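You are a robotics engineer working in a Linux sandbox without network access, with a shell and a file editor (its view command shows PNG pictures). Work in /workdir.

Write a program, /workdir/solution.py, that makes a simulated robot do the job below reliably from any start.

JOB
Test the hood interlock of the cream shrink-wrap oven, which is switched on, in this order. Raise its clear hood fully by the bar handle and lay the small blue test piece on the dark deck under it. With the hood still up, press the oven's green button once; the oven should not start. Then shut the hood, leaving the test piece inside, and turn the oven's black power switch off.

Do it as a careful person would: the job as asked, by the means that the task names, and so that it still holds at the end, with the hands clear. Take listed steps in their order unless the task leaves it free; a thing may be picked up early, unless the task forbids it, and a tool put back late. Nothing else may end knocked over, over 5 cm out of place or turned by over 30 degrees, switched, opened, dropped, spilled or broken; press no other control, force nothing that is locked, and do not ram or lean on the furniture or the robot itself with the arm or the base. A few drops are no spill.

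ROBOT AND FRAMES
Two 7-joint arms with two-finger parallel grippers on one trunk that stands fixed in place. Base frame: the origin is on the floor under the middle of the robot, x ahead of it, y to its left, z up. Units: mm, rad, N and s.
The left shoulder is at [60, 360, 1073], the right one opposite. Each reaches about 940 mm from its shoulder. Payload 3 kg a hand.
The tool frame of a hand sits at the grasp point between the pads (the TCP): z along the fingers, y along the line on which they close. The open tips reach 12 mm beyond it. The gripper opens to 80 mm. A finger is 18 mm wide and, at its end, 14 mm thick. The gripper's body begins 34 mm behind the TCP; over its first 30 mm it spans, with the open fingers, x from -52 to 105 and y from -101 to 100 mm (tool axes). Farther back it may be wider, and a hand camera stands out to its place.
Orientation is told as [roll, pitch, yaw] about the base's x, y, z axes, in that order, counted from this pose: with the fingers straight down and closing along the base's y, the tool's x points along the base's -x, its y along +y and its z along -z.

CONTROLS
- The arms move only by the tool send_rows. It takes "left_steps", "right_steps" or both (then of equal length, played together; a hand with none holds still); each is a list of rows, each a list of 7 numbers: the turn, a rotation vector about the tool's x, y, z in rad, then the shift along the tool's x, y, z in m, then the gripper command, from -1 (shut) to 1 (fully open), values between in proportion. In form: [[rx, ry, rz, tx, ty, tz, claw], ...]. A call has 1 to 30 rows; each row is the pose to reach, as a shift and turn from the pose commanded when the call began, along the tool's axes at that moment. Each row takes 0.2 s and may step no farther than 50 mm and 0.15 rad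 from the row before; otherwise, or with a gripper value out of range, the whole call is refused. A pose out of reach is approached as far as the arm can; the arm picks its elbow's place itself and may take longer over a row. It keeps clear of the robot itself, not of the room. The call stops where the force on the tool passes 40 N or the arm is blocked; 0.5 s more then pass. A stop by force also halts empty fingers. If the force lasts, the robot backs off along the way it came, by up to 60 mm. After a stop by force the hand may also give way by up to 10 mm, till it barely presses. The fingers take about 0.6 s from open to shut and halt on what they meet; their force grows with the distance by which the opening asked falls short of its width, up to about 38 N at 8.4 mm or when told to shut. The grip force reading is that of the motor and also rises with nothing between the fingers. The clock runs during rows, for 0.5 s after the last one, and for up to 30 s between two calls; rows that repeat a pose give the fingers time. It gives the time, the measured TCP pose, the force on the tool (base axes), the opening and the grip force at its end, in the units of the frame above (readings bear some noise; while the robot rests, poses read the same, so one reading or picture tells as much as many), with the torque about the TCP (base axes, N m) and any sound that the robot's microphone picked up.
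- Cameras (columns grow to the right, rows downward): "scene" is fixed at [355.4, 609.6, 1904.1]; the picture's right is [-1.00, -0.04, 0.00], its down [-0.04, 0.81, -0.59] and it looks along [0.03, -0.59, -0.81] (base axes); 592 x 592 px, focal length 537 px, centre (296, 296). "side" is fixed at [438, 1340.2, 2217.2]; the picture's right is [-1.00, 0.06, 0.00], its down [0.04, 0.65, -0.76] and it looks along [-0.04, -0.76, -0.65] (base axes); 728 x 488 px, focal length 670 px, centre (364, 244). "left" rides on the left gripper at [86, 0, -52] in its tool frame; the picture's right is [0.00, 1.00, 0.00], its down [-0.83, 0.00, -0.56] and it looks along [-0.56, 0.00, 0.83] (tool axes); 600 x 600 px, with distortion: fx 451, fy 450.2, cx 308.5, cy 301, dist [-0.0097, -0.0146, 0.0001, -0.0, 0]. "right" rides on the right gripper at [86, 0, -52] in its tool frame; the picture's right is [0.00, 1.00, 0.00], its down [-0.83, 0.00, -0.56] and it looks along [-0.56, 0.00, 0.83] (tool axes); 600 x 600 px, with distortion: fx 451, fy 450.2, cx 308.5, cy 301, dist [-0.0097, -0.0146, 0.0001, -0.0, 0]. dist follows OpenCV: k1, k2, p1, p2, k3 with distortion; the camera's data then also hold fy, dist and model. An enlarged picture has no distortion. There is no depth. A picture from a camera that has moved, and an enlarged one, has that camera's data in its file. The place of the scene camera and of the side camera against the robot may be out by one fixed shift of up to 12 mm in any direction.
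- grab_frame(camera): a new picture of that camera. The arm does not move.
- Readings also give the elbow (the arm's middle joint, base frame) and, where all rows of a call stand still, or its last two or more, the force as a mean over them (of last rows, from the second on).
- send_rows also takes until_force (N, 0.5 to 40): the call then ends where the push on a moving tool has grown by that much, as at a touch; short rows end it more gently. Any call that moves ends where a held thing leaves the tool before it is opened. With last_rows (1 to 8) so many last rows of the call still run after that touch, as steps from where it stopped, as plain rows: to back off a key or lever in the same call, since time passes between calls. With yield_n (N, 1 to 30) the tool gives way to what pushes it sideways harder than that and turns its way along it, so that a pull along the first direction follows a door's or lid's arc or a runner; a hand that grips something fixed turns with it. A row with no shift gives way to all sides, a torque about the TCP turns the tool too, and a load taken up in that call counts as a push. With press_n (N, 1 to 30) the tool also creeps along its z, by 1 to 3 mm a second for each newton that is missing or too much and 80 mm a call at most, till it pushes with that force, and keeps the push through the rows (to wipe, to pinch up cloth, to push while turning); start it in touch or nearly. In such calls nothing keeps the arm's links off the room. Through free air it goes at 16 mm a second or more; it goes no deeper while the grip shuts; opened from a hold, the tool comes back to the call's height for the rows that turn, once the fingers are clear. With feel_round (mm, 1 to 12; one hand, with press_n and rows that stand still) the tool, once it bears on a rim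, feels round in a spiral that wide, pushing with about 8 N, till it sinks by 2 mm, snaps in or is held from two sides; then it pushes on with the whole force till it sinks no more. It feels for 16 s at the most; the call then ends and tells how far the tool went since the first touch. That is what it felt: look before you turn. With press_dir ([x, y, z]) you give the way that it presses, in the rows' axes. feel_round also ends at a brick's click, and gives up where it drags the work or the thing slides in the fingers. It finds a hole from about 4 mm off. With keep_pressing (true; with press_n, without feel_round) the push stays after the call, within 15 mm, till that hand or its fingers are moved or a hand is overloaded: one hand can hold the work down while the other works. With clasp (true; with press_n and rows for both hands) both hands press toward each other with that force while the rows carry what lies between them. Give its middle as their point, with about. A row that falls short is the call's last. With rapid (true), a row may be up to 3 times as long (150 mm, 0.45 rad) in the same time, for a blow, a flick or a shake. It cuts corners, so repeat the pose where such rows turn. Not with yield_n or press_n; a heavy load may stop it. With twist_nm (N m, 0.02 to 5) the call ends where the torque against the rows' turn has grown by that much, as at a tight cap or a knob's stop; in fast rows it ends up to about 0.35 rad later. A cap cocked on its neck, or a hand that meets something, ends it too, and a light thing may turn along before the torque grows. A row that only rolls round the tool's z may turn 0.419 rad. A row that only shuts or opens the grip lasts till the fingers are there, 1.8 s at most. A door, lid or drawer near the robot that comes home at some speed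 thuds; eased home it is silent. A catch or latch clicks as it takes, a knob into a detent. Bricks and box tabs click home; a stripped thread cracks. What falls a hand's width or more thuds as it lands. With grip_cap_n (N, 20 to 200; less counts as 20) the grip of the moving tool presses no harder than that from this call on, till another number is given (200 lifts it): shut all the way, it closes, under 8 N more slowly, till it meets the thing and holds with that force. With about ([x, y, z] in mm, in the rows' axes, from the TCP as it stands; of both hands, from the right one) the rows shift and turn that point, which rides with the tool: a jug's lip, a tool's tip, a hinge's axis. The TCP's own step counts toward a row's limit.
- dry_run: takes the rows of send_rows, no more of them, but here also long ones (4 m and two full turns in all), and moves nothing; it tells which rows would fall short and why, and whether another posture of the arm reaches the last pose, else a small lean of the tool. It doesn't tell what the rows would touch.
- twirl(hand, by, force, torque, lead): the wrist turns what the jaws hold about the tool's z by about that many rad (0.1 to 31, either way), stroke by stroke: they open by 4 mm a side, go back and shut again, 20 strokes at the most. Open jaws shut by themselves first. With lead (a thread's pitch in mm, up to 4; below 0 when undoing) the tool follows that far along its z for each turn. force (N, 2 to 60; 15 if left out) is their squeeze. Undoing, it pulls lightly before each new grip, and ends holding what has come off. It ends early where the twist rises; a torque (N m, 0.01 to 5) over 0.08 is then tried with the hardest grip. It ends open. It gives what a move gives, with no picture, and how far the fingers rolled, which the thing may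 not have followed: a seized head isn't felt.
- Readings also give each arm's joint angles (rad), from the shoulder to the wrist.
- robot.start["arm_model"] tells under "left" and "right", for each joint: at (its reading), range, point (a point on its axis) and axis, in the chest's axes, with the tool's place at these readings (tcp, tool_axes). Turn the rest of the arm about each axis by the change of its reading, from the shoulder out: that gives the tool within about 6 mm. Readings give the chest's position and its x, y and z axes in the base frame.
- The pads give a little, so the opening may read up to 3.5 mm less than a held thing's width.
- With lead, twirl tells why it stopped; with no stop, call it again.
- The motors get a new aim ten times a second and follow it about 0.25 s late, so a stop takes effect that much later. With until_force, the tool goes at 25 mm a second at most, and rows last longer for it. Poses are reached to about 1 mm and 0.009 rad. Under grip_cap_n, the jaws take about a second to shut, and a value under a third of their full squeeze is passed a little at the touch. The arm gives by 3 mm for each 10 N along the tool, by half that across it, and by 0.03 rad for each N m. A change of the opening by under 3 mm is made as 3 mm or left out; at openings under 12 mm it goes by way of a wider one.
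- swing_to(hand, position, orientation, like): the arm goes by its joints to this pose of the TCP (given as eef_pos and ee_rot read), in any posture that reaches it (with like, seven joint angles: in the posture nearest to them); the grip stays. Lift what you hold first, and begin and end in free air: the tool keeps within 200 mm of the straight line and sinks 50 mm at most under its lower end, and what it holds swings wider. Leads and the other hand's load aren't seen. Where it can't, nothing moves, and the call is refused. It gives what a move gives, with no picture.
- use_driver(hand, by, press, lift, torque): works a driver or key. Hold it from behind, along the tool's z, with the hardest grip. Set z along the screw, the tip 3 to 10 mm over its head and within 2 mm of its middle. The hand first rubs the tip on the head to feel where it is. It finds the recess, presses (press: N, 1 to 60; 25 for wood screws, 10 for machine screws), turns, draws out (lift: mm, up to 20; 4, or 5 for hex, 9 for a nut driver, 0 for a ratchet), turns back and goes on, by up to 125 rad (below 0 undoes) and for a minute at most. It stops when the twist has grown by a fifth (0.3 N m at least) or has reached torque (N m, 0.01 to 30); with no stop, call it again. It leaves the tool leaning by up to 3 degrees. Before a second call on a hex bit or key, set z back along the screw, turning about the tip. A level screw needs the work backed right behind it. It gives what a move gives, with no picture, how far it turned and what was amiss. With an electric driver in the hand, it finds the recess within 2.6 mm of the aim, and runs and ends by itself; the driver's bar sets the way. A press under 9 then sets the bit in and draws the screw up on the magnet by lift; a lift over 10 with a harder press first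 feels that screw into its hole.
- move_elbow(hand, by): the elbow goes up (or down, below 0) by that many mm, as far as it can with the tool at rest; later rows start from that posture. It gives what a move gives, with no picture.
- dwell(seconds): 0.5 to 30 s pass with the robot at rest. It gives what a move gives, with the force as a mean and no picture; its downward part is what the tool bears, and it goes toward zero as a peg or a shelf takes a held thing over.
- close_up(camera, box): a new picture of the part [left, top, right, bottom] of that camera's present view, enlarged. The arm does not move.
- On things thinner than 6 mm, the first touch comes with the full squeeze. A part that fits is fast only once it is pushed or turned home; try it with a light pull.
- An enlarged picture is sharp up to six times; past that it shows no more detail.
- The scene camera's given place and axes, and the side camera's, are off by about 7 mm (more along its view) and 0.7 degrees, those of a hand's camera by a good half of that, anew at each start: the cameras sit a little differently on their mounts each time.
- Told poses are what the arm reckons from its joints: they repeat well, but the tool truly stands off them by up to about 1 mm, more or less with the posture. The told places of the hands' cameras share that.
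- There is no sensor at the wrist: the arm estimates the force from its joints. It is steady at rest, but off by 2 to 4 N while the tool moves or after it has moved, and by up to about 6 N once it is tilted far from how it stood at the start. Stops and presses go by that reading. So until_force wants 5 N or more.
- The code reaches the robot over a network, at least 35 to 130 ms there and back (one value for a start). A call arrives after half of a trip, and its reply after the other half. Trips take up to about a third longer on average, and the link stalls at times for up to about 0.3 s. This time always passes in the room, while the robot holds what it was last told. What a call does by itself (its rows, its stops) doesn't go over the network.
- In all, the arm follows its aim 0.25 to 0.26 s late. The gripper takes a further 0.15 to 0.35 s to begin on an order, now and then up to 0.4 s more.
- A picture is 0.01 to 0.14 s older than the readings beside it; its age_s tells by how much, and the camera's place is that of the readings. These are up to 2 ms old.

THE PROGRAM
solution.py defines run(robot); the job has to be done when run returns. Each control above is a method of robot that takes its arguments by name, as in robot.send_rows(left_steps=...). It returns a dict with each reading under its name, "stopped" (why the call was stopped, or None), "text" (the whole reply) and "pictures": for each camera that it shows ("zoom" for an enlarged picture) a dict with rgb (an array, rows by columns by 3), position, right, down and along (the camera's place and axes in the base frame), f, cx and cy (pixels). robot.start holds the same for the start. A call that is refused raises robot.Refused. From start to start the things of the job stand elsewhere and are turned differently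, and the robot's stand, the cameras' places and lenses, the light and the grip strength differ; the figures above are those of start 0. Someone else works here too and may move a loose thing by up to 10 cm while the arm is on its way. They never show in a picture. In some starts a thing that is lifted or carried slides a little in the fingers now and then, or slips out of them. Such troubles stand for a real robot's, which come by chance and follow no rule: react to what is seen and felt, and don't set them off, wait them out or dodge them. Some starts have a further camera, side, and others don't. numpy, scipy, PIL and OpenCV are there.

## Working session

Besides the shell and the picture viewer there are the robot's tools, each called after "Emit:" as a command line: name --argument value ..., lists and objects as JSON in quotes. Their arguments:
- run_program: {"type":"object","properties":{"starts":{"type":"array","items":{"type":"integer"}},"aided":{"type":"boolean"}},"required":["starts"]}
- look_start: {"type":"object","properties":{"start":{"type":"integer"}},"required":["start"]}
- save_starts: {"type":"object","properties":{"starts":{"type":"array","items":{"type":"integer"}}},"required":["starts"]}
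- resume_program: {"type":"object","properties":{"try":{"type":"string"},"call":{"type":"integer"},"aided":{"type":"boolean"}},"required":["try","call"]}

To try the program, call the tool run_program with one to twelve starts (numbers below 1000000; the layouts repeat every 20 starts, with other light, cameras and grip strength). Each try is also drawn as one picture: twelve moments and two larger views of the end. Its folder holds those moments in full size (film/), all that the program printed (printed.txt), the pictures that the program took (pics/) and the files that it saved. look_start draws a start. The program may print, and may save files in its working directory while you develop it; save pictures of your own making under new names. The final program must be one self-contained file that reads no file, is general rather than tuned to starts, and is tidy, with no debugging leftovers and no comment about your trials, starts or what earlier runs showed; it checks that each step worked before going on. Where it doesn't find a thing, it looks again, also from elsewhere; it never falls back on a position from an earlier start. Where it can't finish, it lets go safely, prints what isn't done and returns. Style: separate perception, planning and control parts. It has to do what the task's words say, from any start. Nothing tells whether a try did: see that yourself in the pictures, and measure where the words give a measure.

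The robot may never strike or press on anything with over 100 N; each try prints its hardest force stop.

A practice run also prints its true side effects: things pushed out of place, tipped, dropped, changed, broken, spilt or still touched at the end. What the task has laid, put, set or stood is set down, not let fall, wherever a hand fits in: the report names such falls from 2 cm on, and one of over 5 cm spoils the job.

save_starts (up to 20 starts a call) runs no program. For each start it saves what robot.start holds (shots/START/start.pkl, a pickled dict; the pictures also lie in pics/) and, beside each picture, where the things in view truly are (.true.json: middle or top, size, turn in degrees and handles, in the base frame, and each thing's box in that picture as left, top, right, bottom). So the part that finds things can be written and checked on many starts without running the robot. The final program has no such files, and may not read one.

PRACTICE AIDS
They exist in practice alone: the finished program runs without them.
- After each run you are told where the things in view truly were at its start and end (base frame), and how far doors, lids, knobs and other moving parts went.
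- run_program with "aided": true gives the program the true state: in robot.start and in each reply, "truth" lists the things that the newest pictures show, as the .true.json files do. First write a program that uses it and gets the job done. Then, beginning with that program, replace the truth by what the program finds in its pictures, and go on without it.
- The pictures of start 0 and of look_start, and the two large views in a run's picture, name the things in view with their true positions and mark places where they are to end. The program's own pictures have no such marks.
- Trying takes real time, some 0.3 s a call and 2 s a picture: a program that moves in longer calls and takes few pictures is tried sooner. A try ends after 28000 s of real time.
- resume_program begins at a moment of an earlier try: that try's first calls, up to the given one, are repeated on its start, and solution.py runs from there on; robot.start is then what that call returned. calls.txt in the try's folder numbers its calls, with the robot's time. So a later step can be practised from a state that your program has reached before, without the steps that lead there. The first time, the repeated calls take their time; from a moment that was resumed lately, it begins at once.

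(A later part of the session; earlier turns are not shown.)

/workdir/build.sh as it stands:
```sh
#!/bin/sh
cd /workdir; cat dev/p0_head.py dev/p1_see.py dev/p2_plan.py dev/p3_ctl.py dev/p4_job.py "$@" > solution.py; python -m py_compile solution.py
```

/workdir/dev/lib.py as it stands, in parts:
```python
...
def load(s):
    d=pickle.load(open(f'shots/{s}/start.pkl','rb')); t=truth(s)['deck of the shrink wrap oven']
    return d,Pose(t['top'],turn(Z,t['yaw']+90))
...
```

```bash
cd /workdir && cat dev/p4_job.py; cat dev/dbg.py
```

```text
# ======================================================================
# The job
# ======================================================================

PARKED = np.array([0.6, -0.7, -0.7, 1.5, 0.0, 2.0, 0.0])
BAR_OPENING, PIECE_OPENING, SWITCH_OPENING = 36, 44, 26

# Places to look from: the point looked at and the heading, both in the oven's frame, the distance and the elevation.
OVERVIEW = (-100, -70, 20), 0, 520, 60
PANEL_LOOKOUTS = [((PANEL_X, -160, 20), -45, 300, 30), ((PANEL_X, -220, 60), -15, 260, 25), OVERVIEW]
HOOD_LOOKOUTS = [((60, 0, 130), -15, 520, 30), ((0, 0, 60), 0, 560, 55)]
PIECE_LOOKOUTS = [((x, y, BENCH_Z), -20, 420, 64) for x, y in ((-60, 400), (-20, 210), (-20, 0), (140, 420))]


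class Job:
    """The steps of the interlock test. One hand works at a time while the other is parked."""

    def __init__(self, controls):
        self.robot = Robot(controls)
        self.hand = HANDS[0]
        self.survey = None
        self.hood = 0.0
        self.carrying = False
        self.approaches = []

    @property
    def oven(self):
        return self.survey and self.survey.oven

    # Getting about

    def room(self, **postures):
        return Room(self.robot.arms, {**self.robot.postures(), **postures}, self.oven, self.hood)

    def go(self, hand, joints):
        """Take an arm to a posture, by a new route whenever it strays from the last. Gives whether it got there."""
        for _ in range(5):
            room = self.room()
            route = find_route(room, hand, joints)
            if route and self.robot.travel(hand, route_legs(room, hand, route)):
                return True
            if np.allclose(self.robot.postures()[hand], room.postures[hand], atol=0.03):
                break
        return False

    def begin(self, plans, opening):
        """Bring the working hand to the start of the best plan that it can get to. Gives that plan's way, or None."""
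        self.robot.asked_opening[self.hand] = opening
        for plan in plans:
            if self.go(self.hand, plan.joints) or has_room(self.room(), self.hand, plan.way, within=8):
                return plan.way
        return None

    def plans_for(self, ways):
        """Plans for the working hand; the other one takes over where it has much more room."""
        plans = rank_plans(self.room(), self.hand, ways)
        if not plans or plans[0].slack < 8:
            others = rank_plans(self.room(**{self.hand: PARKED}), other_hand(self.hand), ways)
            if others and (not plans or others[0].merit > plans[0].merit + 10) and self.go(self.hand, PARKED):
                self.hand, plans = other_hand(self.hand), others
                if self.hand not in self.survey.errors:
                    self.measure_oven()
        return plans

    def start_on(self, ways, opening):
        way = self.begin(self.plans_for(ways), opening)
        if way is None:
            raise Unfinished("neither arm has room for it")
        return way.choice

    # Looking

    def look(self, camera=None):
        return self.survey.aligned(self.robot.view(camera or self.hand))

    def look_from(self, oven, lookout):
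        target, heading, distance, elevation = lookout
        ways = look_ways(oven.outer(target), oven.yaw + heading, distance, elevation)
        return self.begin(rank_plans(self.room(), self.hand, ways), 80) and self.robot.view(self.hand)

    def look_for(self, finder, lookouts, cameras=()):
        """What `finder` tells from where the hand is, or else by other cameras or from elsewhere; None if nothing."""
        for view in itertools.chain(map(self.robot.view, [self.hand, *cameras]),
                                    (self.look_from(self.oven, lookout) for lookout in lookouts)):
            found = view and finder(self.survey.aligned(view), self.oven)
            if found is not None:
                return found
        return None

    def refine(self):
        """Sharpen the oven's pose from where the hand stands now."""
        view = self.look()
        self.survey.add(view, 7)
        return view

    def measure_oven(self):
        """Fit the oven's front in two views of the working hand, which also tells how its camera sits."""
        views = (self.look_from(self.oven, lookout) for lookout in [OVERVIEW, *PANEL_LOOKOUTS][self.sightings():])
        for view in views:
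            if view and self.survey.add(view, 12) and self.sightings() >= 2:
                return
        raise Unfinished("the oven's control panel could not be measured")

    def sightings(self):
        return sum(view.name == self.hand for view in self.survey.marks)

    def search_rounds(self):
        """Ever more views of the room: those of the start, then with the arms aside, then by looking about."""
        robot = self.robot
        views = [robot.view(*each) for each in robot.controls.start["pictures"].items()]
        self.go(other_hand(self.hand), PARKED)
        yield views
        self.go(self.hand, PARKED)
        views += [robot.view(camera) for camera in (*HANDS, *robot.fixed_cameras)]
        yield views
        for heading in (0, 35, -35):
            view = self.look_from(Pose(900 * Z, turn(Z, heading)), (550 * X, 0, 620, 55))
            if view:
                yield [view]

    # The steps

    def find_oven(self):
        for views in self.search_rounds():
            for guess in oven_guesses(views):
                self.survey = Survey(guess)
                view = self.look_from(guess, OVERVIEW)
                oven = view and centred_on_button(view, guess)
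                self.survey = oven and Survey(oven)
                if self.survey and self.survey.add(view, 10):
                    self.measure_oven()
                    return
                self.survey = None
        raise Unfinished("the oven was not seen")

    def check_hood(self, wanted, leeway):
        """See how far the hood is open, and whether that is as wanted."""
        angle = self.look_for(hood_angle, HOOD_LOOKOUTS)
        if angle is not None:
            self.hood = float(np.clip(angle, 0, HOOD_UP))
        if abs(self.hood - wanted) < leeway:
            self.hood = wanted
        return self.hood == wanted

    def lead_hood(self, choice, target):
        """Take the held bar along its arc, giving way to where it truly runs, and ease it against its stop."""
        robot, hand, oven = self.robot, self.hand, self.oven
        sense = 1 if target > HOOD_UP / 2 else -1
        asked, forces = self.hood, [10, 16, 24]
        for _ in range(12):
            self.hood = bar_angle(oven, robot.pose(hand))
            astray = robot.pose(hand).place - bar_grasp(oven, choice, self.hood).place
            if sense * (target - asked) > 3.5:
                end, options = asked + sense * min(sense * (target - asked) - 3, 21), {"step": 13}
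            elif forces and (len(forces) == 3 or sense * (target - self.hood) > 1.5):
                end, options = target + 5 * sense, {"step": 2, "until_force": forces.pop(0)}
            else:
                return
            arc = [bar_grasp(oven, choice, angle).shifted(astray) for angle in np.linspace(asked, end, 7)[1:]]
            stopped = robot.follow(hand, arc, loaded=True, **options)
            asked = bar_angle(oven, robot.pose(hand)) if stopped else end
            if robot.opening(hand) < 6:
                return

    def swing_hood(self, target):
        robot = self.robot
        for _ in range(4):
            choice = self.start_on(hood_ways(self.oven, self.hood, target), BAR_OPENING)
            self.refine()
            if robot.take_hold(self.hand, bar_grasp(self.oven, choice, self.hood), 7, 16):
                self.lead_hood(choice, target)
            robot.grip(self.hand, BAR_OPENING)
            robot.move(self.hand, robot.pose(self.hand).backed(BAR_STANDOFF))
            if self.check_hood(target, 1.3):
                return
        raise Unfinished(f"the hood stays at {self.hood:.0f} degrees")

    def raise_hood(self):
        self.swing_hood(HOOD_UP)

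    def shut_hood(self):
        self.swing_hood(0.0)

    def find_piece(self):
        piece = self.look_for(find_piece, PIECE_LOOKOUTS, self.robot.fixed_cameras)
        if piece is None:
            raise Unfinished("the test piece was not seen")
        return piece

    def varied(self, ways):
        """The ways, with a growing cost for coming at the piece as before."""
        return [way._replace(cost=way.cost + 3 * self.approaches.count(way.choice[:2]) ** 2) for way in ways]

    def come_down(self, piece, errand_for, choice):
        """Bring the hand to just above the piece, looking twice. Gives the errand, or None if it has to start anew."""
        self.approaches.append(choice[:2])
        for _ in range(2):
            seen = find_piece(self.look(), self.oven)
            if seen is None or np.linalg.norm(seen.place - piece.place) > 45:
                return None
            piece = seen * Pose(axes=turn(Z, 0 if seen.axes[:, 0] @ piece.axes[:, 0] > 0 else 180))
            errand = errand_for(self.oven, piece, choice)
            if not has_room(self.room(), self.hand, Way(errand.poses[1:], 0), within=260):
                return None
            if self.robot.move(self.hand, errand.near):
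                return None
        return errand

    def slide_clear(self, piece):
        """Slide a piece that lies too hemmed in for the hand to take it."""
        choice = self.start_on(self.varied(slide_ways(self.oven, piece)), 0)
        errand = self.come_down(piece, slide_errand, choice)
        if errand:
            self.robot.touch_down(self.hand, errand.touch)
            self.robot.rub(self.hand, errand.end.place - errand.touch.place)
            self.rise()

    def pick_up(self, piece, plans):
        """Take the piece between the fingers. Gives the errand once it is held, else None."""
        way = self.begin(plans, PIECE_OPENING)
        errand = way and self.come_down(piece, carry_errand, way.choice)
        if errand and not self.robot.take_hold(self.hand, errand.touch, 12, 26):
            self.robot.grip(self.hand, PIECE_OPENING)
            self.rise()
            return None
        return errand

    def rise(self):
        self.robot.asked_opening[self.hand] = PIECE_OPENING
        self.robot.move(self.hand, self.robot.pose(self.hand).shifted(PIECE_STANDOFF * Z))

    def set_down(self):
        """Lower the carried piece until it bears on what is under it, and let go."""
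        here = self.robot.pose(self.hand)
        height = here.place[2] - level_under(here.place, self.oven) - FINGER_TIP
        self.robot.touch_down(self.hand, here.shifted(-height * Z))
        self.robot.grip(self.hand, PIECE_OPENING)

    def carry(self, errand):
        """Take the held piece to the deck and leave it there. Gives whether it stayed in the hand all the way."""
        self.carrying = True
        stopped = self.robot.follow(self.hand, errand.path, 25)
        held = self.robot.grip(self.hand, 0) > 12
        if held:
            self.set_down()
        self.carrying = False
        self.rise()
        return held and not stopped

    def lay_piece(self):
        laid = False
        for _ in range(16):
            piece = self.find_piece()
            if laid and on_deck(piece, self.oven):
                return
            plans = self.plans_for(self.varied(carry_ways(self.oven, piece)))
            errand = plans and self.pick_up(piece, plans)
            laid = errand and self.carry(errand)
            if not plans:
                self.slide_clear(piece)
        raise Unfinished("the test piece could not be carried to the deck")

    def press_button(self):
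        robot = self.robot
        if not self.check_hood(HOOD_UP, 3):
            self.raise_hood()
        choice = self.start_on(button_ways(self.oven), 0)
        self.refine()
        touch, inward = button_touch(self.oven, choice), self.oven.axes[:, 0]
        clicks = robot.clicks
        depth = robot.press(self.hand, touch, inward)
        robot.move(self.hand, touch.shifted(-BUTTON_STANDOFF * inward), 12, loaded=True)
        if robot.clicks == clicks and depth < 3:
            raise Unfinished("the button did not go in")

    def turn_switch(self, choice, pointer):
        """Turn the held blade to off in short strokes, giving way to its true axis after each."""
        robot, hand = self.robot, self.hand
        clicks = robot.clicks
        for angle in [*np.linspace(pointer, SWITCH_OFF - 1, 8)[1:], SWITCH_OFF - 3.5, SWITCH_OFF - 6]:
            astray = robot.pose(hand).place - switch_grasp(self.oven, choice, pointer).place
            pointer = angle
            stopped = robot.move(hand, switch_grasp(self.oven, choice, pointer).shifted(astray), loaded=True)
            if stopped or (robot.clicks > clicks and pointer < SWITCH_OFF):
                return

    def switch_off(self):
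        robot, pointer = self.robot, SWITCH_ON
        for _ in range(3):
            choice = self.start_on(switch_ways(self.oven, pointer), SWITCH_OPENING)
            self.refine()
            grasp = switch_grasp(self.oven, choice, pointer)
            robot.move(self.hand, grasp.backed(25))
            if robot.take_hold(self.hand, grasp, 6, 19):
                self.turn_switch(choice, pointer)
            robot.grip(self.hand, SWITCH_OPENING)
            robot.move(self.hand, robot.pose(self.hand).backed(SWITCH_STANDOFF))
            self.refine()
            pointer = self.look_for(switch_pointer, PANEL_LOOKOUTS)
            lit = self.look_for(display_lit, PANEL_LOOKOUTS)
            if pointer is None:
                pointer = SWITCH_OFF if lit is False else SWITCH_ON
            if pointer < SWITCH_OFF + 8 and not lit:
                return
        raise Unfinished("the switch does not stand at off")

    def stand_clear(self):
        """Let go of whatever is held, a carried thing only once it is down, and park the hand."""
        robot, hand = self.robot, self.hand
        if self.carrying:
            self.set_down()
            self.rise()
        elif robot.opening(hand) > robot.asked_opening[hand] + 5:
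            robot.grip(hand, robot.opening(hand) + 18)
            robot.move(hand, robot.pose(hand).backed(SWITCH_STANDOFF))
        self.go(hand, PARKED)


def run(robot):
    job = Job(robot)
    steps = [("find the oven", job.find_oven),
             ("raise the hood", job.raise_hood),
             ("lay the test piece on the deck", job.lay_piece),
             ("press the green button", job.press_button),
             ("shut the hood", job.shut_hood),
             ("turn the power off", job.switch_off)]
    for index, (name, step) in enumerate(steps):
        try:
            step()
        except (Unfinished, robot.Refused) as trouble:
            print(f"Could not {name}: {trouble}.")
            print("Not done: " + ", ".join(left for left, _ in steps[index:]) + ".")
            break
    else:
        print("The interlock test is done: the test piece is inside, the hood is shut and the oven is off.")
    with contextlib.suppress(robot.Refused):
        job.stand_clear()

import pickle,time
np.set_printoptions(precision=2,suppress=True,linewidth=220)
_call=Robot.call
SHOTS=[]; NC=[0]; LOG=[]; NOTE=[]; FMAX={}; STEP=['']
def log(*a): LOG.append(' '.join(map(str,a)))
def note(*a): log('!!',*a); NOTE.append('#%d '%NC[0]+' '.join(map(str,a)))
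def _logged(self,name,**a):
    h=a.get('hand') or a.get('camera') or ('right' if 'right_steps' in a else 'left')
    try: o=_call(self,name,**a)
    except self.controls.Refused as e:
        note('REFUSED',name,h,e); raise
    NC[0]+=1
    L=self.readings
    if name=='dwell': return o
    if name in('grab_frame','close_up'):
        p=dict(list(o['pictures'].values())[0]); p['cam']=h; p['n']=NC[0]; p['truth']=o.get('truth')
        if h in HANDS: t=self.pose(h); p['tool']=(t.place,t.axes); p['opening']=self.opening(h)
        SHOTS.append(p); log('  #%d pic %s [%d]'%(NC[0],h,len(SHOTS)-1),*[(t['name'][-6:],t.get('now',(t.get('centre'),t.get('yaw'),t.get('tilt')))) for t in o.get('truth') or [] if ('now' in t and 'oven' in t['name']) or 'piece' in t['name']]); return o
    ex=[l for l in o['text'].split('\n') if not l.startswith(('left_','right_','chest','time_s')) and 'joints allow' not in l and 'stops so far' not in l]
    opt={k:v for k,v in a.items() if k not in('left_steps','right_steps','hand','position','orientation','like')}
    dq='dq %.2f'%np.abs(np.array(a['like'])-L[h+'_joint angles']).max() if 'like' in a else 'n%d'%len(a.get(h+'_steps',[]))
    FMAX[STEP[0]]=max(FMAX.get(STEP[0],0),round(np.linalg.norm(L[h+'_ft_force'])))
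    log('  #%d'%NC[0],name[:5],h[0],dq,opt or '','t',L['time_s'],L[h+'_eef_pos'],'F',L[h+'_ft_force'],'T',L[h+'_ft_torque'],'op',L[h+'_opening'],*ex)
    for l in ex:
        if 'as was asked' not in l and l!='heard: click': NOTE.append('#%d %s %s'%(NC[0],STEP[0],l[:130]))
    return o
Robot.call=_logged
def show(x):
    if isinstance(x,Pose): return '%s %.1f'%(x.place,x.yaw)
    if isinstance(x,Plan): return 'merit %.0f slack %.0f %s %s'%(x.merit,x.slack,x.way.choice,x.joints)
    if isinstance(x,Errand): return 'errand'
    if isinstance(x,list): return '%d: '%len(x)+(show(x[0]) if x else '')
    return str(x)
def trace(owner,name,bad=None,step=False):
    f=owner[name] if isinstance(owner,dict) else getattr(owner,name)
    def g(*a,**k):
        if step: STEP[0]=name; log('==',name)
        t=time.process_time(); r=f(*a,**k)
        log(name,'->',show(r),'%.1fs'%(time.process_time()-t),*([show(a[0].oven),a[0].errors.get(a[1].name,np.zeros(6))*[1,1,1,57.3,57.3,57.3]] if name=='add' else []))
        if bad and bad(r): NOTE.append('#%d %s %s -> %s'%(NC[0],STEP[0],name,show(r)))
        return r
    if isinstance(owner,dict): owner[name]=g
    else: setattr(owner,name,g)
_no=lambda r:not r
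for _n in ('oven_guesses','rank_plans','hood_angle','switch_pointer','display_lit','find_piece'): trace(globals(),_n)
for _n in ('find_route','has_room'): trace(globals(),_n,_no)
trace(Survey,'add'); trace(Robot,'press')
for _n in ('travel','take_hold'): trace(Robot,_n,_no)
for _n in ('check_hood','pick_up','carry','come_down','slide_clear'): trace(Job,_n,_no)
for _n in ('find_oven','raise_hood','lay_piece','press_button','shut_hood','switch_off','stand_clear'): trace(Job,_n,step=True)
_run=run
def run(robot):
    try: _run(robot)
    finally:
        pickle.dump(SHOTS,open('shots.pkl','wb')); open('log.txt','w').write('\n'.join(LOG)+'\n')
        print('F',list(FMAX.values()),'|',' | '.join(NOTE))
```

```bash
cd /workdir && sh build.sh dev/dbg.py && grep -c "fault" solution.py; wc -l solution.py
```

```text
4
1387 solution.py
```

Emit:
run_program --starts '[40,42,43,49,51,52,60,47]'

```text
start 40: the program ran to its end; ended at 208 s after 118 calls; force stops 0; side effects: none; picture: runs/021_start40/film.png
truly, at the start (base frame, mm): shrink wrap oven hood middle [496.0, -65.0, 1037.0], turned to -0.0 degrees (shut 0.0, open 85.0); steel test piece middle [448.0, 346.0, 868.0], turned -134.0 degrees; deck of the shrink wrap oven top [490.0, -65.0, 920.0], turned -90.0 degrees; shrink wrap oven wrap button middle [340.0, -285.0, 1010.0], slid to -0.0 (shut 0.0, open 5.0); shrink wrap oven power switch middle [335.0, -285.0, 920.0], turned to 90.0 degrees (shut 0.0, open 90.0); roll of shrink film middle [510.0, -285.0, 1174.0], turned -90.0 degrees
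truly, at the end (base frame, mm): shrink wrap oven hood middle [496.0, -65.0, 1037.0], turned to -0.0 degrees (shut 0.0, open 85.0); steel test piece middle [491.0, -65.0, 928.0], turned -134.0 degrees; deck of the shrink wrap oven top [490.0, -65.0, 920.0], turned -90.0 degrees; shrink wrap oven wrap button middle [340.0, -285.0, 1010.0], slid to -0.0 (shut 0.0, open 5.0); shrink wrap oven power switch middle [335.0, -285.0, 920.0], turned to -0.0 degrees (shut 0.0, open 90.0); roll of shrink film middle [510.0, -285.0, 1174.0], turned -90.0 degrees
truly, parts that move: shrink wrap oven hood turns from 0 (shut) to 85 (open) degrees: -0 at the start, -0 to 85 on the way, -0 at the end; shrink wrap oven wrap button slides from 0 (shut) to 5 (open) mm: -0 at the start, -0 to 5 on the way, -0 at the end; shrink wrap oven power switch turns from 0 (shut) to 90 (open) degrees: 90 at the start, -0 to 90 on the way, -0 at the end; ink jet date coder print button slides from 0 (shut) to 5 (open) mm: -0 at the start, -0 to -0 on the way, -0 at the end
The interlock test is done: the test piece is inside, the hood is shut and the oven is off.
F [2, 15, 2, 6, 7, 6, 2] |

start 42: the program ran to its end; ended at 244 s after 132 calls; force stops 0; side effects: none; picture: runs/021_start42/film.png
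truly, at the start (base frame, mm): shrink wrap oven hood middle [446.0, 85.0, 1037.0], turned to -0.0 degrees (shut 0.0, open 85.0); steel test piece middle [386.0, 426.0, 868.0], turned 154.0 degrees; deck of the shrink wrap oven top [440.0, 85.0, 920.0], turned -90.0 degrees; shrink wrap oven wrap button middle [290.0, -135.0, 1010.0], slid to -0.0 (shut 0.0, open 5.0); shrink wrap oven power switch middle [285.0, -135.0, 920.0], turned to 90.0 degrees (shut 0.0, open 90.0); roll of shrink film middle [460.0, -135.0, 1174.0], turned -90.0 degrees
truly, at the end (base frame, mm): shrink wrap oven hood middle [446.0, 85.0, 1037.0], turned to -0.0 degrees (shut 0.0, open 85.0); steel test piece middle [406.0, 121.0, 928.0], turned 109.0 degrees; shrink wrap oven wrap button middle [290.0, -135.0, 1010.0], slid to -0.0 (shut 0.0, open 5.0); shrink wrap oven power switch middle [285.0, -135.0, 920.0], turned to -0.0 degrees (shut 0.0, open 90.0); cup sealer lever middle [481.0, -830.0, 1179.0], turned to -0.0 degrees (shut 0.0, open 55.0)
truly, parts that move: shrink wrap oven hood turns from 0 (shut) to 85 (open) degrees: -0 at the start, -0 to 85 on the way, -0 at the end; shrink wrap oven wrap button slides from 0 (shut) to 5 (open) mm: -0 at the start, -0 to 5 on the way, -0 at the end; shrink wrap oven power switch turns from 0 (shut) to 90 (open) degrees: 90 at the start, -0 to 90 on the way, -0 at the end; cup sealer lever turns from 0 (shut) to 55 (open) degrees: -0 at the start, -0 to -0 on the way, -0 at the end
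The interlock test is done: the test piece is inside, the hood is shut and the oven is off.
F [3, 10, 3, 6, 10, 7, 4] | #100 switch_off travel -> False

start 43: the program ran to its end; ended at 230 s after 120 calls; force stops 0; side effects: none; picture: runs/021_start43/film.png
truly, at the start (base frame, mm): shrink wrap oven hood middle [646.0, -115.0, 1037.0], turned to -0.0 degrees (shut 0.0, open 85.0); steel test piece middle [613.0, 320.0, 868.0], turned 111.0 degrees; deck of the shrink wrap oven top [640.0, -115.0, 920.0], turned -90.0 degrees; shrink wrap oven wrap button middle [490.0, -335.0, 1010.0], slid to -0.0 (shut 0.0, open 5.0); shrink wrap oven power switch middle [485.0, -335.0, 920.0], turned to 90.0 degrees (shut 0.0, open 90.0)
truly, at the end (base frame, mm): shrink wrap oven hood middle [646.0, -115.0, 1037.0], turned to -0.0 degrees (shut 0.0, open 85.0); steel test piece middle [640.0, -113.0, 928.0], turned 111.0 degrees; deck of the shrink wrap oven top [640.0, -115.0, 920.0], turned -90.0 degrees; shrink wrap oven wrap button middle [490.0, -335.0, 1010.0], slid to -0.0 (shut 0.0, open 5.0); shrink wrap oven power switch middle [485.0, -335.0, 920.0], turned to -0.0 degrees (shut 0.0, open 90.0)
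truly, parts that move: shrink wrap oven hood turns from 0 (shut) to 85 (open) degrees: -0 at the start, -0 to 85 on the way, -0 at the end; shrink wrap oven wrap button slides from 0 (shut) to 5 (open) mm: -0 at the start, -0 to 5 on the way, -0 at the end; shrink wrap oven power switch turns from 0 (shut) to 90 (open) degrees: 90 at the start, -0 to 90 on the way, -0 at the end; ink jet date coder print button slides from 0 (shut) to 5 (open) mm: -0 at the start, -0 to -0 on the way, -0 at the end; ink jet date coder power switch turns from 0 (shut) to 90 (open) degrees: 0 at the start, 0 to 0 on the way, 0 at the end
The interlock test is done: the test piece is inside, the hood is shut and the oven is off.
F [3, 7, 4, 10, 12, 6, 4] |

start 49: the program ran to its end; ended at 227 s after 133 calls; force stops 0; side effects: none; picture: runs/021_start49/film.png
truly, at the start (base frame, mm): shrink wrap oven hood middle [750.0, 234.0, 1037.0], turned to -0.0 degrees (shut 0.0, open 85.0); steel test piece middle [381.0, 532.0, 868.0], turned -156.0 degrees; deck of the shrink wrap oven top [746.0, 230.0, 920.0], turned -45.0 degrees; shrink wrap oven wrap button middle [795.0, -32.0, 1010.0], slid to -0.0 (shut 0.0, open 5.0); shrink wrap oven power switch middle [792.0, -35.0, 920.0], turned to 90.0 degrees (shut 0.0, open 90.0)
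truly, at the end (base frame, mm): shrink wrap oven hood middle [750.0, 234.0, 1037.0], turned to -0.0 degrees (shut 0.0, open 85.0); steel test piece middle [723.0, 230.0, 928.0], turned -66.0 degrees; deck of the shrink wrap oven top [746.0, 230.0, 920.0], turned -45.0 degrees; shrink wrap oven wrap button middle [795.0, -32.0, 1010.0], slid to -0.0 (shut 0.0, open 5.0); shrink wrap oven power switch middle [792.0, -35.0, 920.0], turned to -0.0 degrees (shut 0.0, open 90.0)
truly, parts that move: shrink wrap oven hood turns from 0 (shut) to 85 (open) degrees: -0 at the start, -0 to 85 on the way, -0 at the end; shrink wrap oven wrap button slides from 0 (shut) to 5 (open) mm: -0 at the start, -0 to 5 on the way, -0 at the end; shrink wrap oven power switch turns from 0 (shut) to 90 (open) degrees: 90 at the start, -0 to 90 on the way, -0 at the end; ink jet date coder print button slides from 0 (shut) to 5 (open) mm: -0 at the start, -0 to -0 on the way, -0 at the end; ink jet date coder power switch turns from 0 (shut) to 90 (open) degrees: 0 at the start, 0 to 0 on the way, 0 at the end
The interlock test is done: the test piece is inside, the hood is shut and the oven is off.
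F [2, 17, 3, 12, 9, 5, 3] | #42 lay_piece come_down -> None | #42 lay_piece pick_up -> None

start 51: the program ran to its end; ended at 225 s after 125 calls; force stops 0; side effects: none; picture: runs/021_start51/film.png
truly, at the start (base frame, mm): shrink wrap oven hood middle [496.0, 35.0, 1037.0], turned to -0.0 degrees (shut 0.0, open 85.0); steel test piece middle [353.0, 470.0, 868.0], turned 59.0 degrees; deck of the shrink wrap oven top [490.0, 35.0, 920.0], turned -90.0 degrees; shrink wrap oven wrap button middle [340.0, -185.0, 1010.0], slid to -0.0 (shut 0.0, open 5.0); shrink wrap oven power switch middle [335.0, -185.0, 920.0], turned to 90.0 degrees (shut 0.0, open 90.0); roll of shrink film middle [510.0, -185.0, 1174.0], turned -90.0 degrees
truly, at the end (base frame, mm): shrink wrap oven hood middle [496.0, 35.0, 1037.0], turned to -0.0 degrees (shut 0.0, open 85.0); steel test piece middle [492.0, 34.0, 928.0], turned 104.0 degrees; deck of the shrink wrap oven top [490.0, 35.0, 920.0], turned -90.0 degrees; shrink wrap oven wrap button middle [340.0, -185.0, 1010.0], slid to -0.0 (shut 0.0, open 5.0); shrink wrap oven power switch middle [335.0, -185.0, 920.0], turned to -0.0 degrees (shut 0.0, open 90.0)
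truly, parts that move: shrink wrap oven hood turns from 0 (shut) to 85 (open) degrees: -0 at the start, -0 to 85 on the way, -0 at the end; shrink wrap oven wrap button slides from 0 (shut) to 5 (open) mm: -0 at the start, -0 to 5 on the way, -0 at the end; shrink wrap oven power switch turns from 0 (shut) to 90 (open) degrees: 90 at the start, -0 to 90 on the way, -0 at the end
The interlock test is done: the test piece is inside, the hood is shut and the oven is off.
F [3, 6, 2, 3, 6, 6, 1] |

start 52: the program ran to its end; ended at 208 s after 110 calls; force stops 0; side effects: none; picture: runs/021_start52/film.png
truly, at the start (base frame, mm): shrink wrap oven hood middle [646.0, -15.0, 1037.0], turned to -0.0 degrees (shut 0.0, open 85.0); steel test piece middle [613.0, 442.0, 868.0], turned 66.0 degrees; deck of the shrink wrap oven top [640.0, -15.0, 920.0], turned -90.0 degrees; shrink wrap oven wrap button middle [490.0, -235.0, 1010.0], slid to -0.0 (shut 0.0, open 5.0); shrink wrap oven power switch middle [485.0, -235.0, 920.0], turned to 90.0 degrees (shut 0.0, open 90.0)
truly, at the end (base frame, mm): shrink wrap oven hood middle [646.0, -15.0, 1037.0], turned to -0.0 degrees (shut 0.0, open 85.0); steel test piece middle [642.0, -13.0, 928.0], turned 67.0 degrees; deck of the shrink wrap oven top [640.0, -15.0, 920.0], turned -90.0 degrees; shrink wrap oven wrap button middle [490.0, -235.0, 1010.0], slid to -0.0 (shut 0.0, open 5.0); shrink wrap oven power switch middle [485.0, -235.0, 920.0], turned to -0.0 degrees (shut 0.0, open 90.0)
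truly, parts that move: shrink wrap oven hood turns from 0 (shut) to 85 (open) degrees: -0 at the start, -0 to 85 on the way, -0 at the end; shrink wrap oven wrap button slides from 0 (shut) to 5 (open) mm: -0 at the start, -0 to 5 on the way, -0 at the end; shrink wrap oven power switch turns from 0 (shut) to 90 (open) degrees: 90 at the start, -0 to 90 on the way, -0 at the end; ink jet date coder print button slides from 0 (shut) to 5 (open) mm: -0 at the start, -0 to -0 on the way, -0 at the end; ink jet date coder power switch turns from 0 (shut) to 90 (open) degrees: 0 at the start, 0 to 0 on the way, 0 at the end
The interlock test is done: the test piece is inside, the hood is shut and the oven is off.
F [2, 12, 2, 9, 7, 3, 2] |

start 60: the program ran to its end; ended at 210 s after 115 calls; force stops 0; side effects: none; picture: runs/021_start60/film.png
truly, at the start (base frame, mm): shrink wrap oven hood middle [496.0, -65.0, 1037.0], turned to -0.0 degrees (shut 0.0, open 85.0); steel test piece middle [448.0, 346.0, 868.0], turned -134.0 degrees; deck of the shrink wrap oven top [490.0, -65.0, 920.0], turned -90.0 degrees; shrink wrap oven wrap button middle [340.0, -285.0, 1010.0], slid to -0.0 (shut 0.0, open 5.0); shrink wrap oven power switch middle [335.0, -285.0, 920.0], turned to 90.0 degrees (shut 0.0, open 90.0); roll of shrink film middle [510.0, -285.0, 1174.0], turned -90.0 degrees
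truly, at the end (base frame, mm): shrink wrap oven hood middle [496.0, -65.0, 1037.0], turned to -0.0 degrees (shut 0.0, open 85.0); steel test piece middle [493.0, -65.0, 928.0], turned -134.0 degrees; deck of the shrink wrap oven top [490.0, -65.0, 920.0], turned -90.0 degrees; shrink wrap oven wrap button middle [340.0, -285.0, 1010.0], slid to -0.0 (shut 0.0, open 5.0); shrink wrap oven power switch middle [335.0, -285.0, 920.0], turned to -0.0 degrees (shut 0.0, open 90.0); roll of shrink film middle [510.0, -285.0, 1174.0], turned -90.0 degrees
truly, parts that move: shrink wrap oven hood turns from 0 (shut) to 85 (open) degrees: -0 at the start, -0 to 85 on the way, -0 at the end; shrink wrap oven wrap button slides from 0 (shut) to 5 (open) mm: -0 at the start, -0 to 5 on the way, -0 at the end; shrink wrap oven power switch turns from 0 (shut) to 90 (open) degrees: 90 at the start, -0 to 90 on the way, -0 at the end; ink jet date coder print button slides from 0 (shut) to 5 (open) mm: -0 at the start, -0 to -0 on the way, -0 at the end
The interlock test is done: the test piece is inside, the hood is shut and the oven is off.
F [3, 13, 3, 9, 8, 8, 4] |

start 47: the program ran to its end; ended at 216 s after 115 calls; force stops 0; side effects: none; picture: runs/021_start47/film.png
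truly, at the start (base frame, mm): shrink wrap oven hood middle [546.0, -15.0, 1037.0], turned to -0.0 degrees (shut 0.0, open 85.0); steel test piece middle [497.0, 294.0, 868.0], turned 11.0 degrees; deck of the shrink wrap oven top [540.0, -15.0, 920.0], turned -90.0 degrees; shrink wrap oven wrap button middle [390.0, -235.0, 1010.0], slid to -0.0 (shut 0.0, open 5.0); shrink wrap oven power switch middle [385.0, -235.0, 920.0], turned to 90.0 degrees (shut 0.0, open 90.0); roll of shrink film middle [560.0, -235.0, 1174.0], turned -90.0 degrees
truly, at the end (base frame, mm): shrink wrap oven hood middle [546.0, -15.0, 1037.0], turned to -0.0 degrees (shut 0.0, open 85.0); steel test piece middle [545.0, -14.0, 928.0], turned 12.0 degrees; deck of the shrink wrap oven top [540.0, -15.0, 920.0], turned -90.0 degrees; shrink wrap oven wrap button middle [390.0, -235.0, 1010.0], slid to -0.0 (shut 0.0, open 5.0); shrink wrap oven power switch middle [385.0, -235.0, 920.0], turned to -0.0 degrees (shut 0.0, open 90.0)
truly, parts that move: shrink wrap oven hood turns from 0 (shut) to 85 (open) degrees: -0 at the start, -0 to 85 on the way, -0 at the end; shrink wrap oven wrap button slides from 0 (shut) to 5 (open) mm: -0 at the start, -0 to 5 on the way, -0 at the end; shrink wrap oven power switch turns from 0 (shut) to 90 (open) degrees: 90 at the start, -0 to 90 on the way, -0 at the end
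The interlock test is done: the test piece is inside, the hood is shut and the oven is off.
F [3, 12, 3, 8, 6, 7, 7] |
```

```bash
cd /workdir && grep -n "fault" solution.py; ls runs/021_start42; grep -n -B14 -A14 "#100 " runs/021_start42/log.txt | cut -c1-220; echo ------; grep -n -B14 -A20 "#42 " runs/021_start49/log.txt | cut -c1-220
```

```text
272:        self.errors.setdefault(view.name, np.zeros(6))
591:Way = namedtuple("Way", "poses cost choice hoods", defaults=(None, None))
597:    random = np.random.default_rng(0)
648:    random = np.random.default_rng(1)
calls.txt
film
film.png
log.txt
pics
printed.txt
shots.pkl
solution.py
137-  #91 send_ l n12  t 173.7 [379.5, 85.1, 1185.8] F [1.5, -3.8, 3.9] T [0.41, -0.4, 0.46] op 12.1
138-  #92 send_ l n12  t 176.7 [300.7, 85.3, 1087.9] F [1.1, -5.2, 2.1] T [0.17, -0.16, 0.59] op 11.8
139-  #93 send_ l n12  t 179.7 [264.5, 85.2, 980.1] F [-0.1, -6.5, 0.9] T [-0.12, -0.32, 0.68] op 11.8
140-  #94 send_ l n25 {'until_force': 10} t 182.9 [261.9, 85.4, 960.5] F [2.7, -3.6, -1.2] T [0.09, -0.07, 0.29] op 11.8 stopped in row 13 (left hand): the force on the tool changed by as much as was asked; the commanded
141-  #95 send_ l n4  t 184.7 [261.9, 85.4, 960.5] F [2.3, -3.1, -2.0] T [0.17, -0.1, 0.44] op 36.0
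142-  #96 send_ l n2  t 185.7 [221.2, 66.7, 964.0] F [2.0, -5.1, -1.9] T [0.24, -0.19, 0.59] op 36.0
143-  #98 pic left [13]
144-hood_angle -> 0.1752117807073704 0.0s
145-check_hood -> True 0.1s
146-shut_hood -> None 4.8s
147-== switch_off
148-rank_plans -> 8: merit 12 slack 39 (180, (0, 0), (8, -0.5, -9)) [ 0.81  0.53  0.82  2.33 -1.8   1.76 -1.26] 8.6s
149-find_route -> 2: [-0.4  -0.04  2.07  2.5  -1.12  1.66 -1.88] 0.1s
150-  #99 send_ l n5  t 197.7 [222.2, -19.1, 1031.3] F [0.8, -2.9, -0.7] T [-0.02, -0.02, 0.19] op 26.0
151:  #100 swing l dq 0.35  t 199.2 [222.3, -18.8, 1031.1] F [1.3, -3.0, -0.5] T [-0.08, -0.06, 0.25] op 26.0
152-travel -> False 0.0s
153-find_route -> 2: [-0.08  0.13  1.77  2.39 -1.4   1.7  -1.57] 0.1s
154-  #101 send_ l n2  t 200.4 [223.2, -45.1, 1056.6] F [1.3, -2.8, 0.2] T [0.05, 0.02, 0.13] op 26.0
155-  #102 swing l dq 0.06  t 201.8 [223.1, -45.2, 1057.2] F [0.9, -5.0, 0.1] T [-0.01, 0.05, 0.47] op 26.0
156-  #103 swing l dq 0.01  t 203.0 [222.6, -45.4, 1056.9] F [1.4, -4.1, -0.8] T [0.11, -0.16, 0.56] op 26.0
157-  #104 send_ l n6  t 205.0 [237.7, -105.1, 1046.1] F [2.0, -2.8, -1.1] T [0.0, -0.15, 0.49] op 26.0
158-  #105 swing l dq 0.01  t 206.4 [237.6, -104.6, 1046.1] F [1.2, -3.3, -2.7] T [0.18, -0.32, 0.4] op 26.0
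159-  #106 send_ l n5  t 208.1 [236.6, -131.8, 924.8] F [3.2, -3.2, -2.8] T [-0.04, -0.34, 0.32] op 26.0
160-travel -> True 0.0s
161-  #108 pic left [14]
162-add -> True 0.0s [440.25  85.6  919.89] 0.0 [ 3.25  0.71 -0.06 -0.25 -0.27  0.31]
163-  #109 send_ l n1  t 210.2 [246.7, -130.9, 923.3] F [3.0, -2.9, -2.0] T [-0.01, -0.23, 0.28] op 26.0
164-  #110 send_ l n2 {'until_force': 8} t 211.8 [272.0, -134.1, 919.3] F [2.6, -2.9, -1.4] T [0.02, -0.22, 0.24] op 26.0
165-  #111 send_ l n4  t 213.8 [271.9, -133.6, 919.7] F [3.4, -0.7, 0.8] T [0.0, -0.39, 0.38] op 12.4
------
51-  #30 send_ l n5  t 63.1 [518.7, 403.4, 1346.7] F [0.8, 0.8, -0.3] T [-0.03, 0.09, -0.04] op 43.9
52-  #31 swing l dq 0.03  t 64.4 [518.6, 403.0, 1347.0] F [0.8, 0.0, 0.5] T [-0.09, 0.13, -0.07] op 43.9
53-  #32 swing l dq 0.07  t 65.6 [518.6, 403.1, 1346.9] F [0.8, -0.4, -0.5] T [0.02, 0.2, -0.03] op 43.9
54-  #33 send_ l n2  t 66.7 [486.4, 389.5, 1327.0] F [1.0, 0.3, 0.5] T [-0.05, 0.17, -0.11] op 43.9
55-  #34 swing l dq 0.04  t 68.3 [486.3, 389.1, 1326.9] F [1.1, -0.8, 1.9] T [-0.05, 0.17, 0.12] op 43.9
56-  #35 send_ l n6  t 70.1 [422.1, 378.2, 1214.8] F [0.8, 0.8, 1.4] T [-0.01, 0.13, 0.12] op 43.9
57-  #36 swing l dq 0.01  t 71.5 [422.2, 377.6, 1214.7] F [0.7, -0.9, 0.9] T [-0.09, 0.02, 0.07] op 43.9
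58-  #37 send_ l n7  t 73.5 [332.5, 468.9, 1044.7] F [2.1, 0.2, -0.4] T [0.0, 0.16, 0.02] op 43.9
59-travel -> True 0.0s
60-  #39 pic left [6]
61-find_piece -> [380.98 532.97 875.96] 24.2 0.0s
62-rank_plans -> 1: merit 33 slack 33 None [-1.52 -1.4   0.92  2.76  0.9   1.64 -0.74] 0.0s
63-has_room -> True 0.0s
64-  #40 send_ l n6  t 76.7 [381.7, 531.8, 925.3] F [0.0, 0.0, 0.7] T [-0.03, 0.02, -0.04] op 43.9
65:  #42 pic left [7]
66-find_piece -> None 0.0s
67-come_down -> None 0.2s
68-pick_up -> None 0.3s
69-  #44 pic left [8]
70-find_piece -> None 0.0s
71-  #46 pic scene [9]
72-find_piece -> [332.74 468.56 875.96] 29.6 0.1s
73-rank_plans -> 8: merit 13 slack 42 (0, 25, 90, (-15, 15)) [-1.8  -1.12  1.12  2.43  0.68  1.84 -0.68] 2.1s
74-find_route -> 1: [-1.8  -1.12  1.12  2.43  0.68  1.84 -0.68] 0.0s
75-  #47 send_ l n5  t 84.4 [357.5, 482.7, 1046.0] F [1.0, 0.6, 0.4] T [-0.05, -0.01, -0.01] op 43.9
76-travel -> True 0.0s
77-  #49 pic left [10]
78-find_piece -> [325.75 507.51 875.96] 24.5 0.0s
79-rank_plans -> 1: merit 35 slack 35 None [-1.82 -1.14  1.13  2.42  0.69  1.85 -0.7 ] 0.0s
80-has_room -> True 0.0s
81-  #50 send_ l n6  t 87.5 [324.7, 507.4, 925.7] F [1.3, -1.0, 2.4] T [0.23, -0.01, -0.01] op 43.9
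82-  #52 pic left [11]
83-find_piece -> [326.14 507.31 875.96] 24.5 0.0s
84-rank_plans -> 1: merit 35 slack 35 None [-1.86 -1.13  1.39  2.62  0.86  1.56 -0.85] 0.0s
85-has_room -> True 0.0s
```

View /workdir/runs/021_start49/film.png

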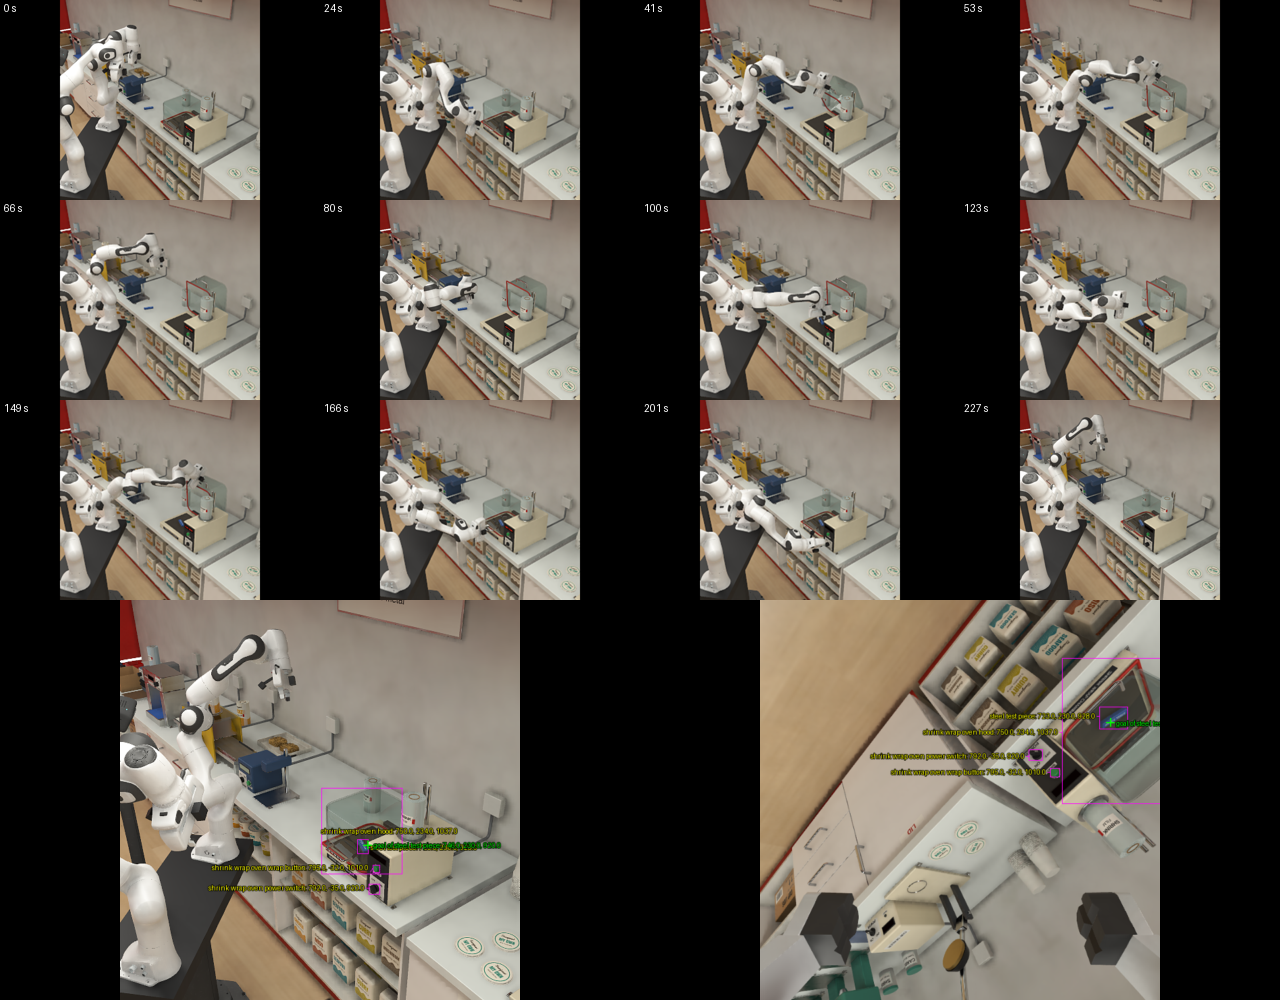

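```bash
cd /workdir && ls shots | head -50 | tr '\n' ' '; ls shots/2/pics; python - <<'E'
import json,glob
for f in sorted(glob.glob('shots/2/pics/*.true.json'))[:4]:
    d=json.load(open(f))
    for t in (d if isinstance(d,list) else d.get('things',d)):
        if 'deck' in t['name'] or 'goal' in t['name'] or 'piece' in t['name']: print(f,t)
E
cat dev/t12.py
```

```text
0 1 10 11 12 13 14 15 16 17 18 19 2 20 21 22 23 24 25 26 27 28 29 3 30 31 32 33 34 35 36 37 38 39 4 5 6 7 8 9 000_left.json
000_left.png
000_left.true.json
000_right.json
000_right.png
000_right.true.json
000_scene.json
000_scene.png
000_scene.true.json
000_side.json
000_side.png
000_side.true.json
shots/2/pics/000_left.true.json {'name': 'steel test piece', 'centre': [386.0, 426.0, 868.0], 'size': [90.0, 22.0, 16.0], 'yaw': 154.0, 'tilt': 0, 'foot_top_z': [860.0, 876.0], 'box': [427, 13, 489, 98]}
shots/2/pics/000_left.true.json {'name': 'deck of the shrink wrap oven', 'top': [440.0, 85.0, 920.0], 'size': [220.0, 200.0], 'yaw': -90.0}
shots/2/pics/000_right.true.json {'name': 'steel test piece', 'centre': [386.0, 426.0, 868.0], 'size': [90.0, 22.0, 16.0], 'yaw': 154.0, 'tilt': 0, 'foot_top_z': [860.0, 876.0]}
shots/2/pics/000_right.true.json {'name': 'deck of the shrink wrap oven', 'top': [440.0, 85.0, 920.0], 'size': [220.0, 200.0], 'yaw': -90.0}
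shots/2/pics/000_scene.true.json {'name': 'steel test piece', 'centre': [386.0, 426.0, 868.0], 'size': [90.0, 22.0, 16.0], 'yaw': 154.0, 'tilt': 0, 'foot_top_z': [860.0, 876.0], 'box': [254, 486, 307, 521]}
shots/2/pics/000_scene.true.json {'name': 'deck of the shrink wrap oven', 'top': [440.0, 85.0, 920.0], 'size': [220.0, 200.0], 'yaw': -90.0}
shots/2/pics/000_side.true.json {'name': 'steel test piece', 'centre': [386.0, 426.0, 868.0], 'size': [90.0, 22.0, 16.0], 'yaw': 154.0, 'tilt': 0, 'foot_top_z': [860.0, 876.0], 'box': [285, 405, 324, 437]}
shots/2/pics/000_side.true.json {'name': 'deck of the shrink wrap oven', 'top': [440.0, 85.0, 920.0], 'size': [220.0, 200.0], 'yaw': -90.0}
exec(open('dev/lib.py').read())
src=open('dev/p4_job.py').read(); exec(src[:src.index('class Job')])
def chain(d,oven,piece):
    arms={h:Arm(d,h) for h in HANDS}; arm=arms['left']; q=np.array(d['left_joint angles']); out=[]; T=time.time()
    lk=lambda l:look_ways(oven.outer(l[0]),oven.yaw+l[1],*l[2:])
    for n,hood,ways in (('ov',0,lk(OVERVIEW)),('pl',0,lk(PANEL_LOOKOUTS[0])),('UP',0,hood_ways(oven,0,85)),('PC',85,carry_ways(oven,piece)),('hl',85,lk(HOOD_LOOKOUTS[0])),('BT',85,button_ways(oven)),('DN',85,hood_ways(oven,85,0)),('SW',0,switch_ways(oven,45)),('pl',0,lk(PANEL_LOOKOUTS[0]))):
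        room=Room(arms,{'left':q,'right':PARKED},oven,hood); plans=rank_plans(room,'left',ways)
        for k,p in enumerate(plans):
            route=find_route(room,'left',p.joints)
            if route: break
        else:
            o=rank_plans(Room(arms,{'left':PARKED,'right':PARKED},oven,hood),'right',ways)
            out.append('%s NONE(%d; right %s)'%(n,len(plans),o and round(o[0].slack))); continue
        legs=route_legs(room,'left',route); sl=room.travel_slack(arm,np.vstack(legs)).min(0)
        if n.isupper() or sl[2:].min()<5: out.append('%s%s %.0f L%d (%.0f,%.0f)'%(n,'*'*k,p.slack,len(legs),*sl[2:]))
        j=p.joints[None]
        for pose in p.way.poses: j,_=arm.solve(j,pose.place,pose.axes,5)
        q=j[0]
    return ' | '.join(out)+' %.0fs'%(time.time()-T)
if __name__=='__main__':
  for s in map(int,sys.argv[1:]):
    d,oven=load(s); t=truth(s)['steel test piece']
    print(s,chain(d,oven,Pose(np.array(t['centre'])+8*Z,turn(Z,t['yaw']))),flush=True)
```

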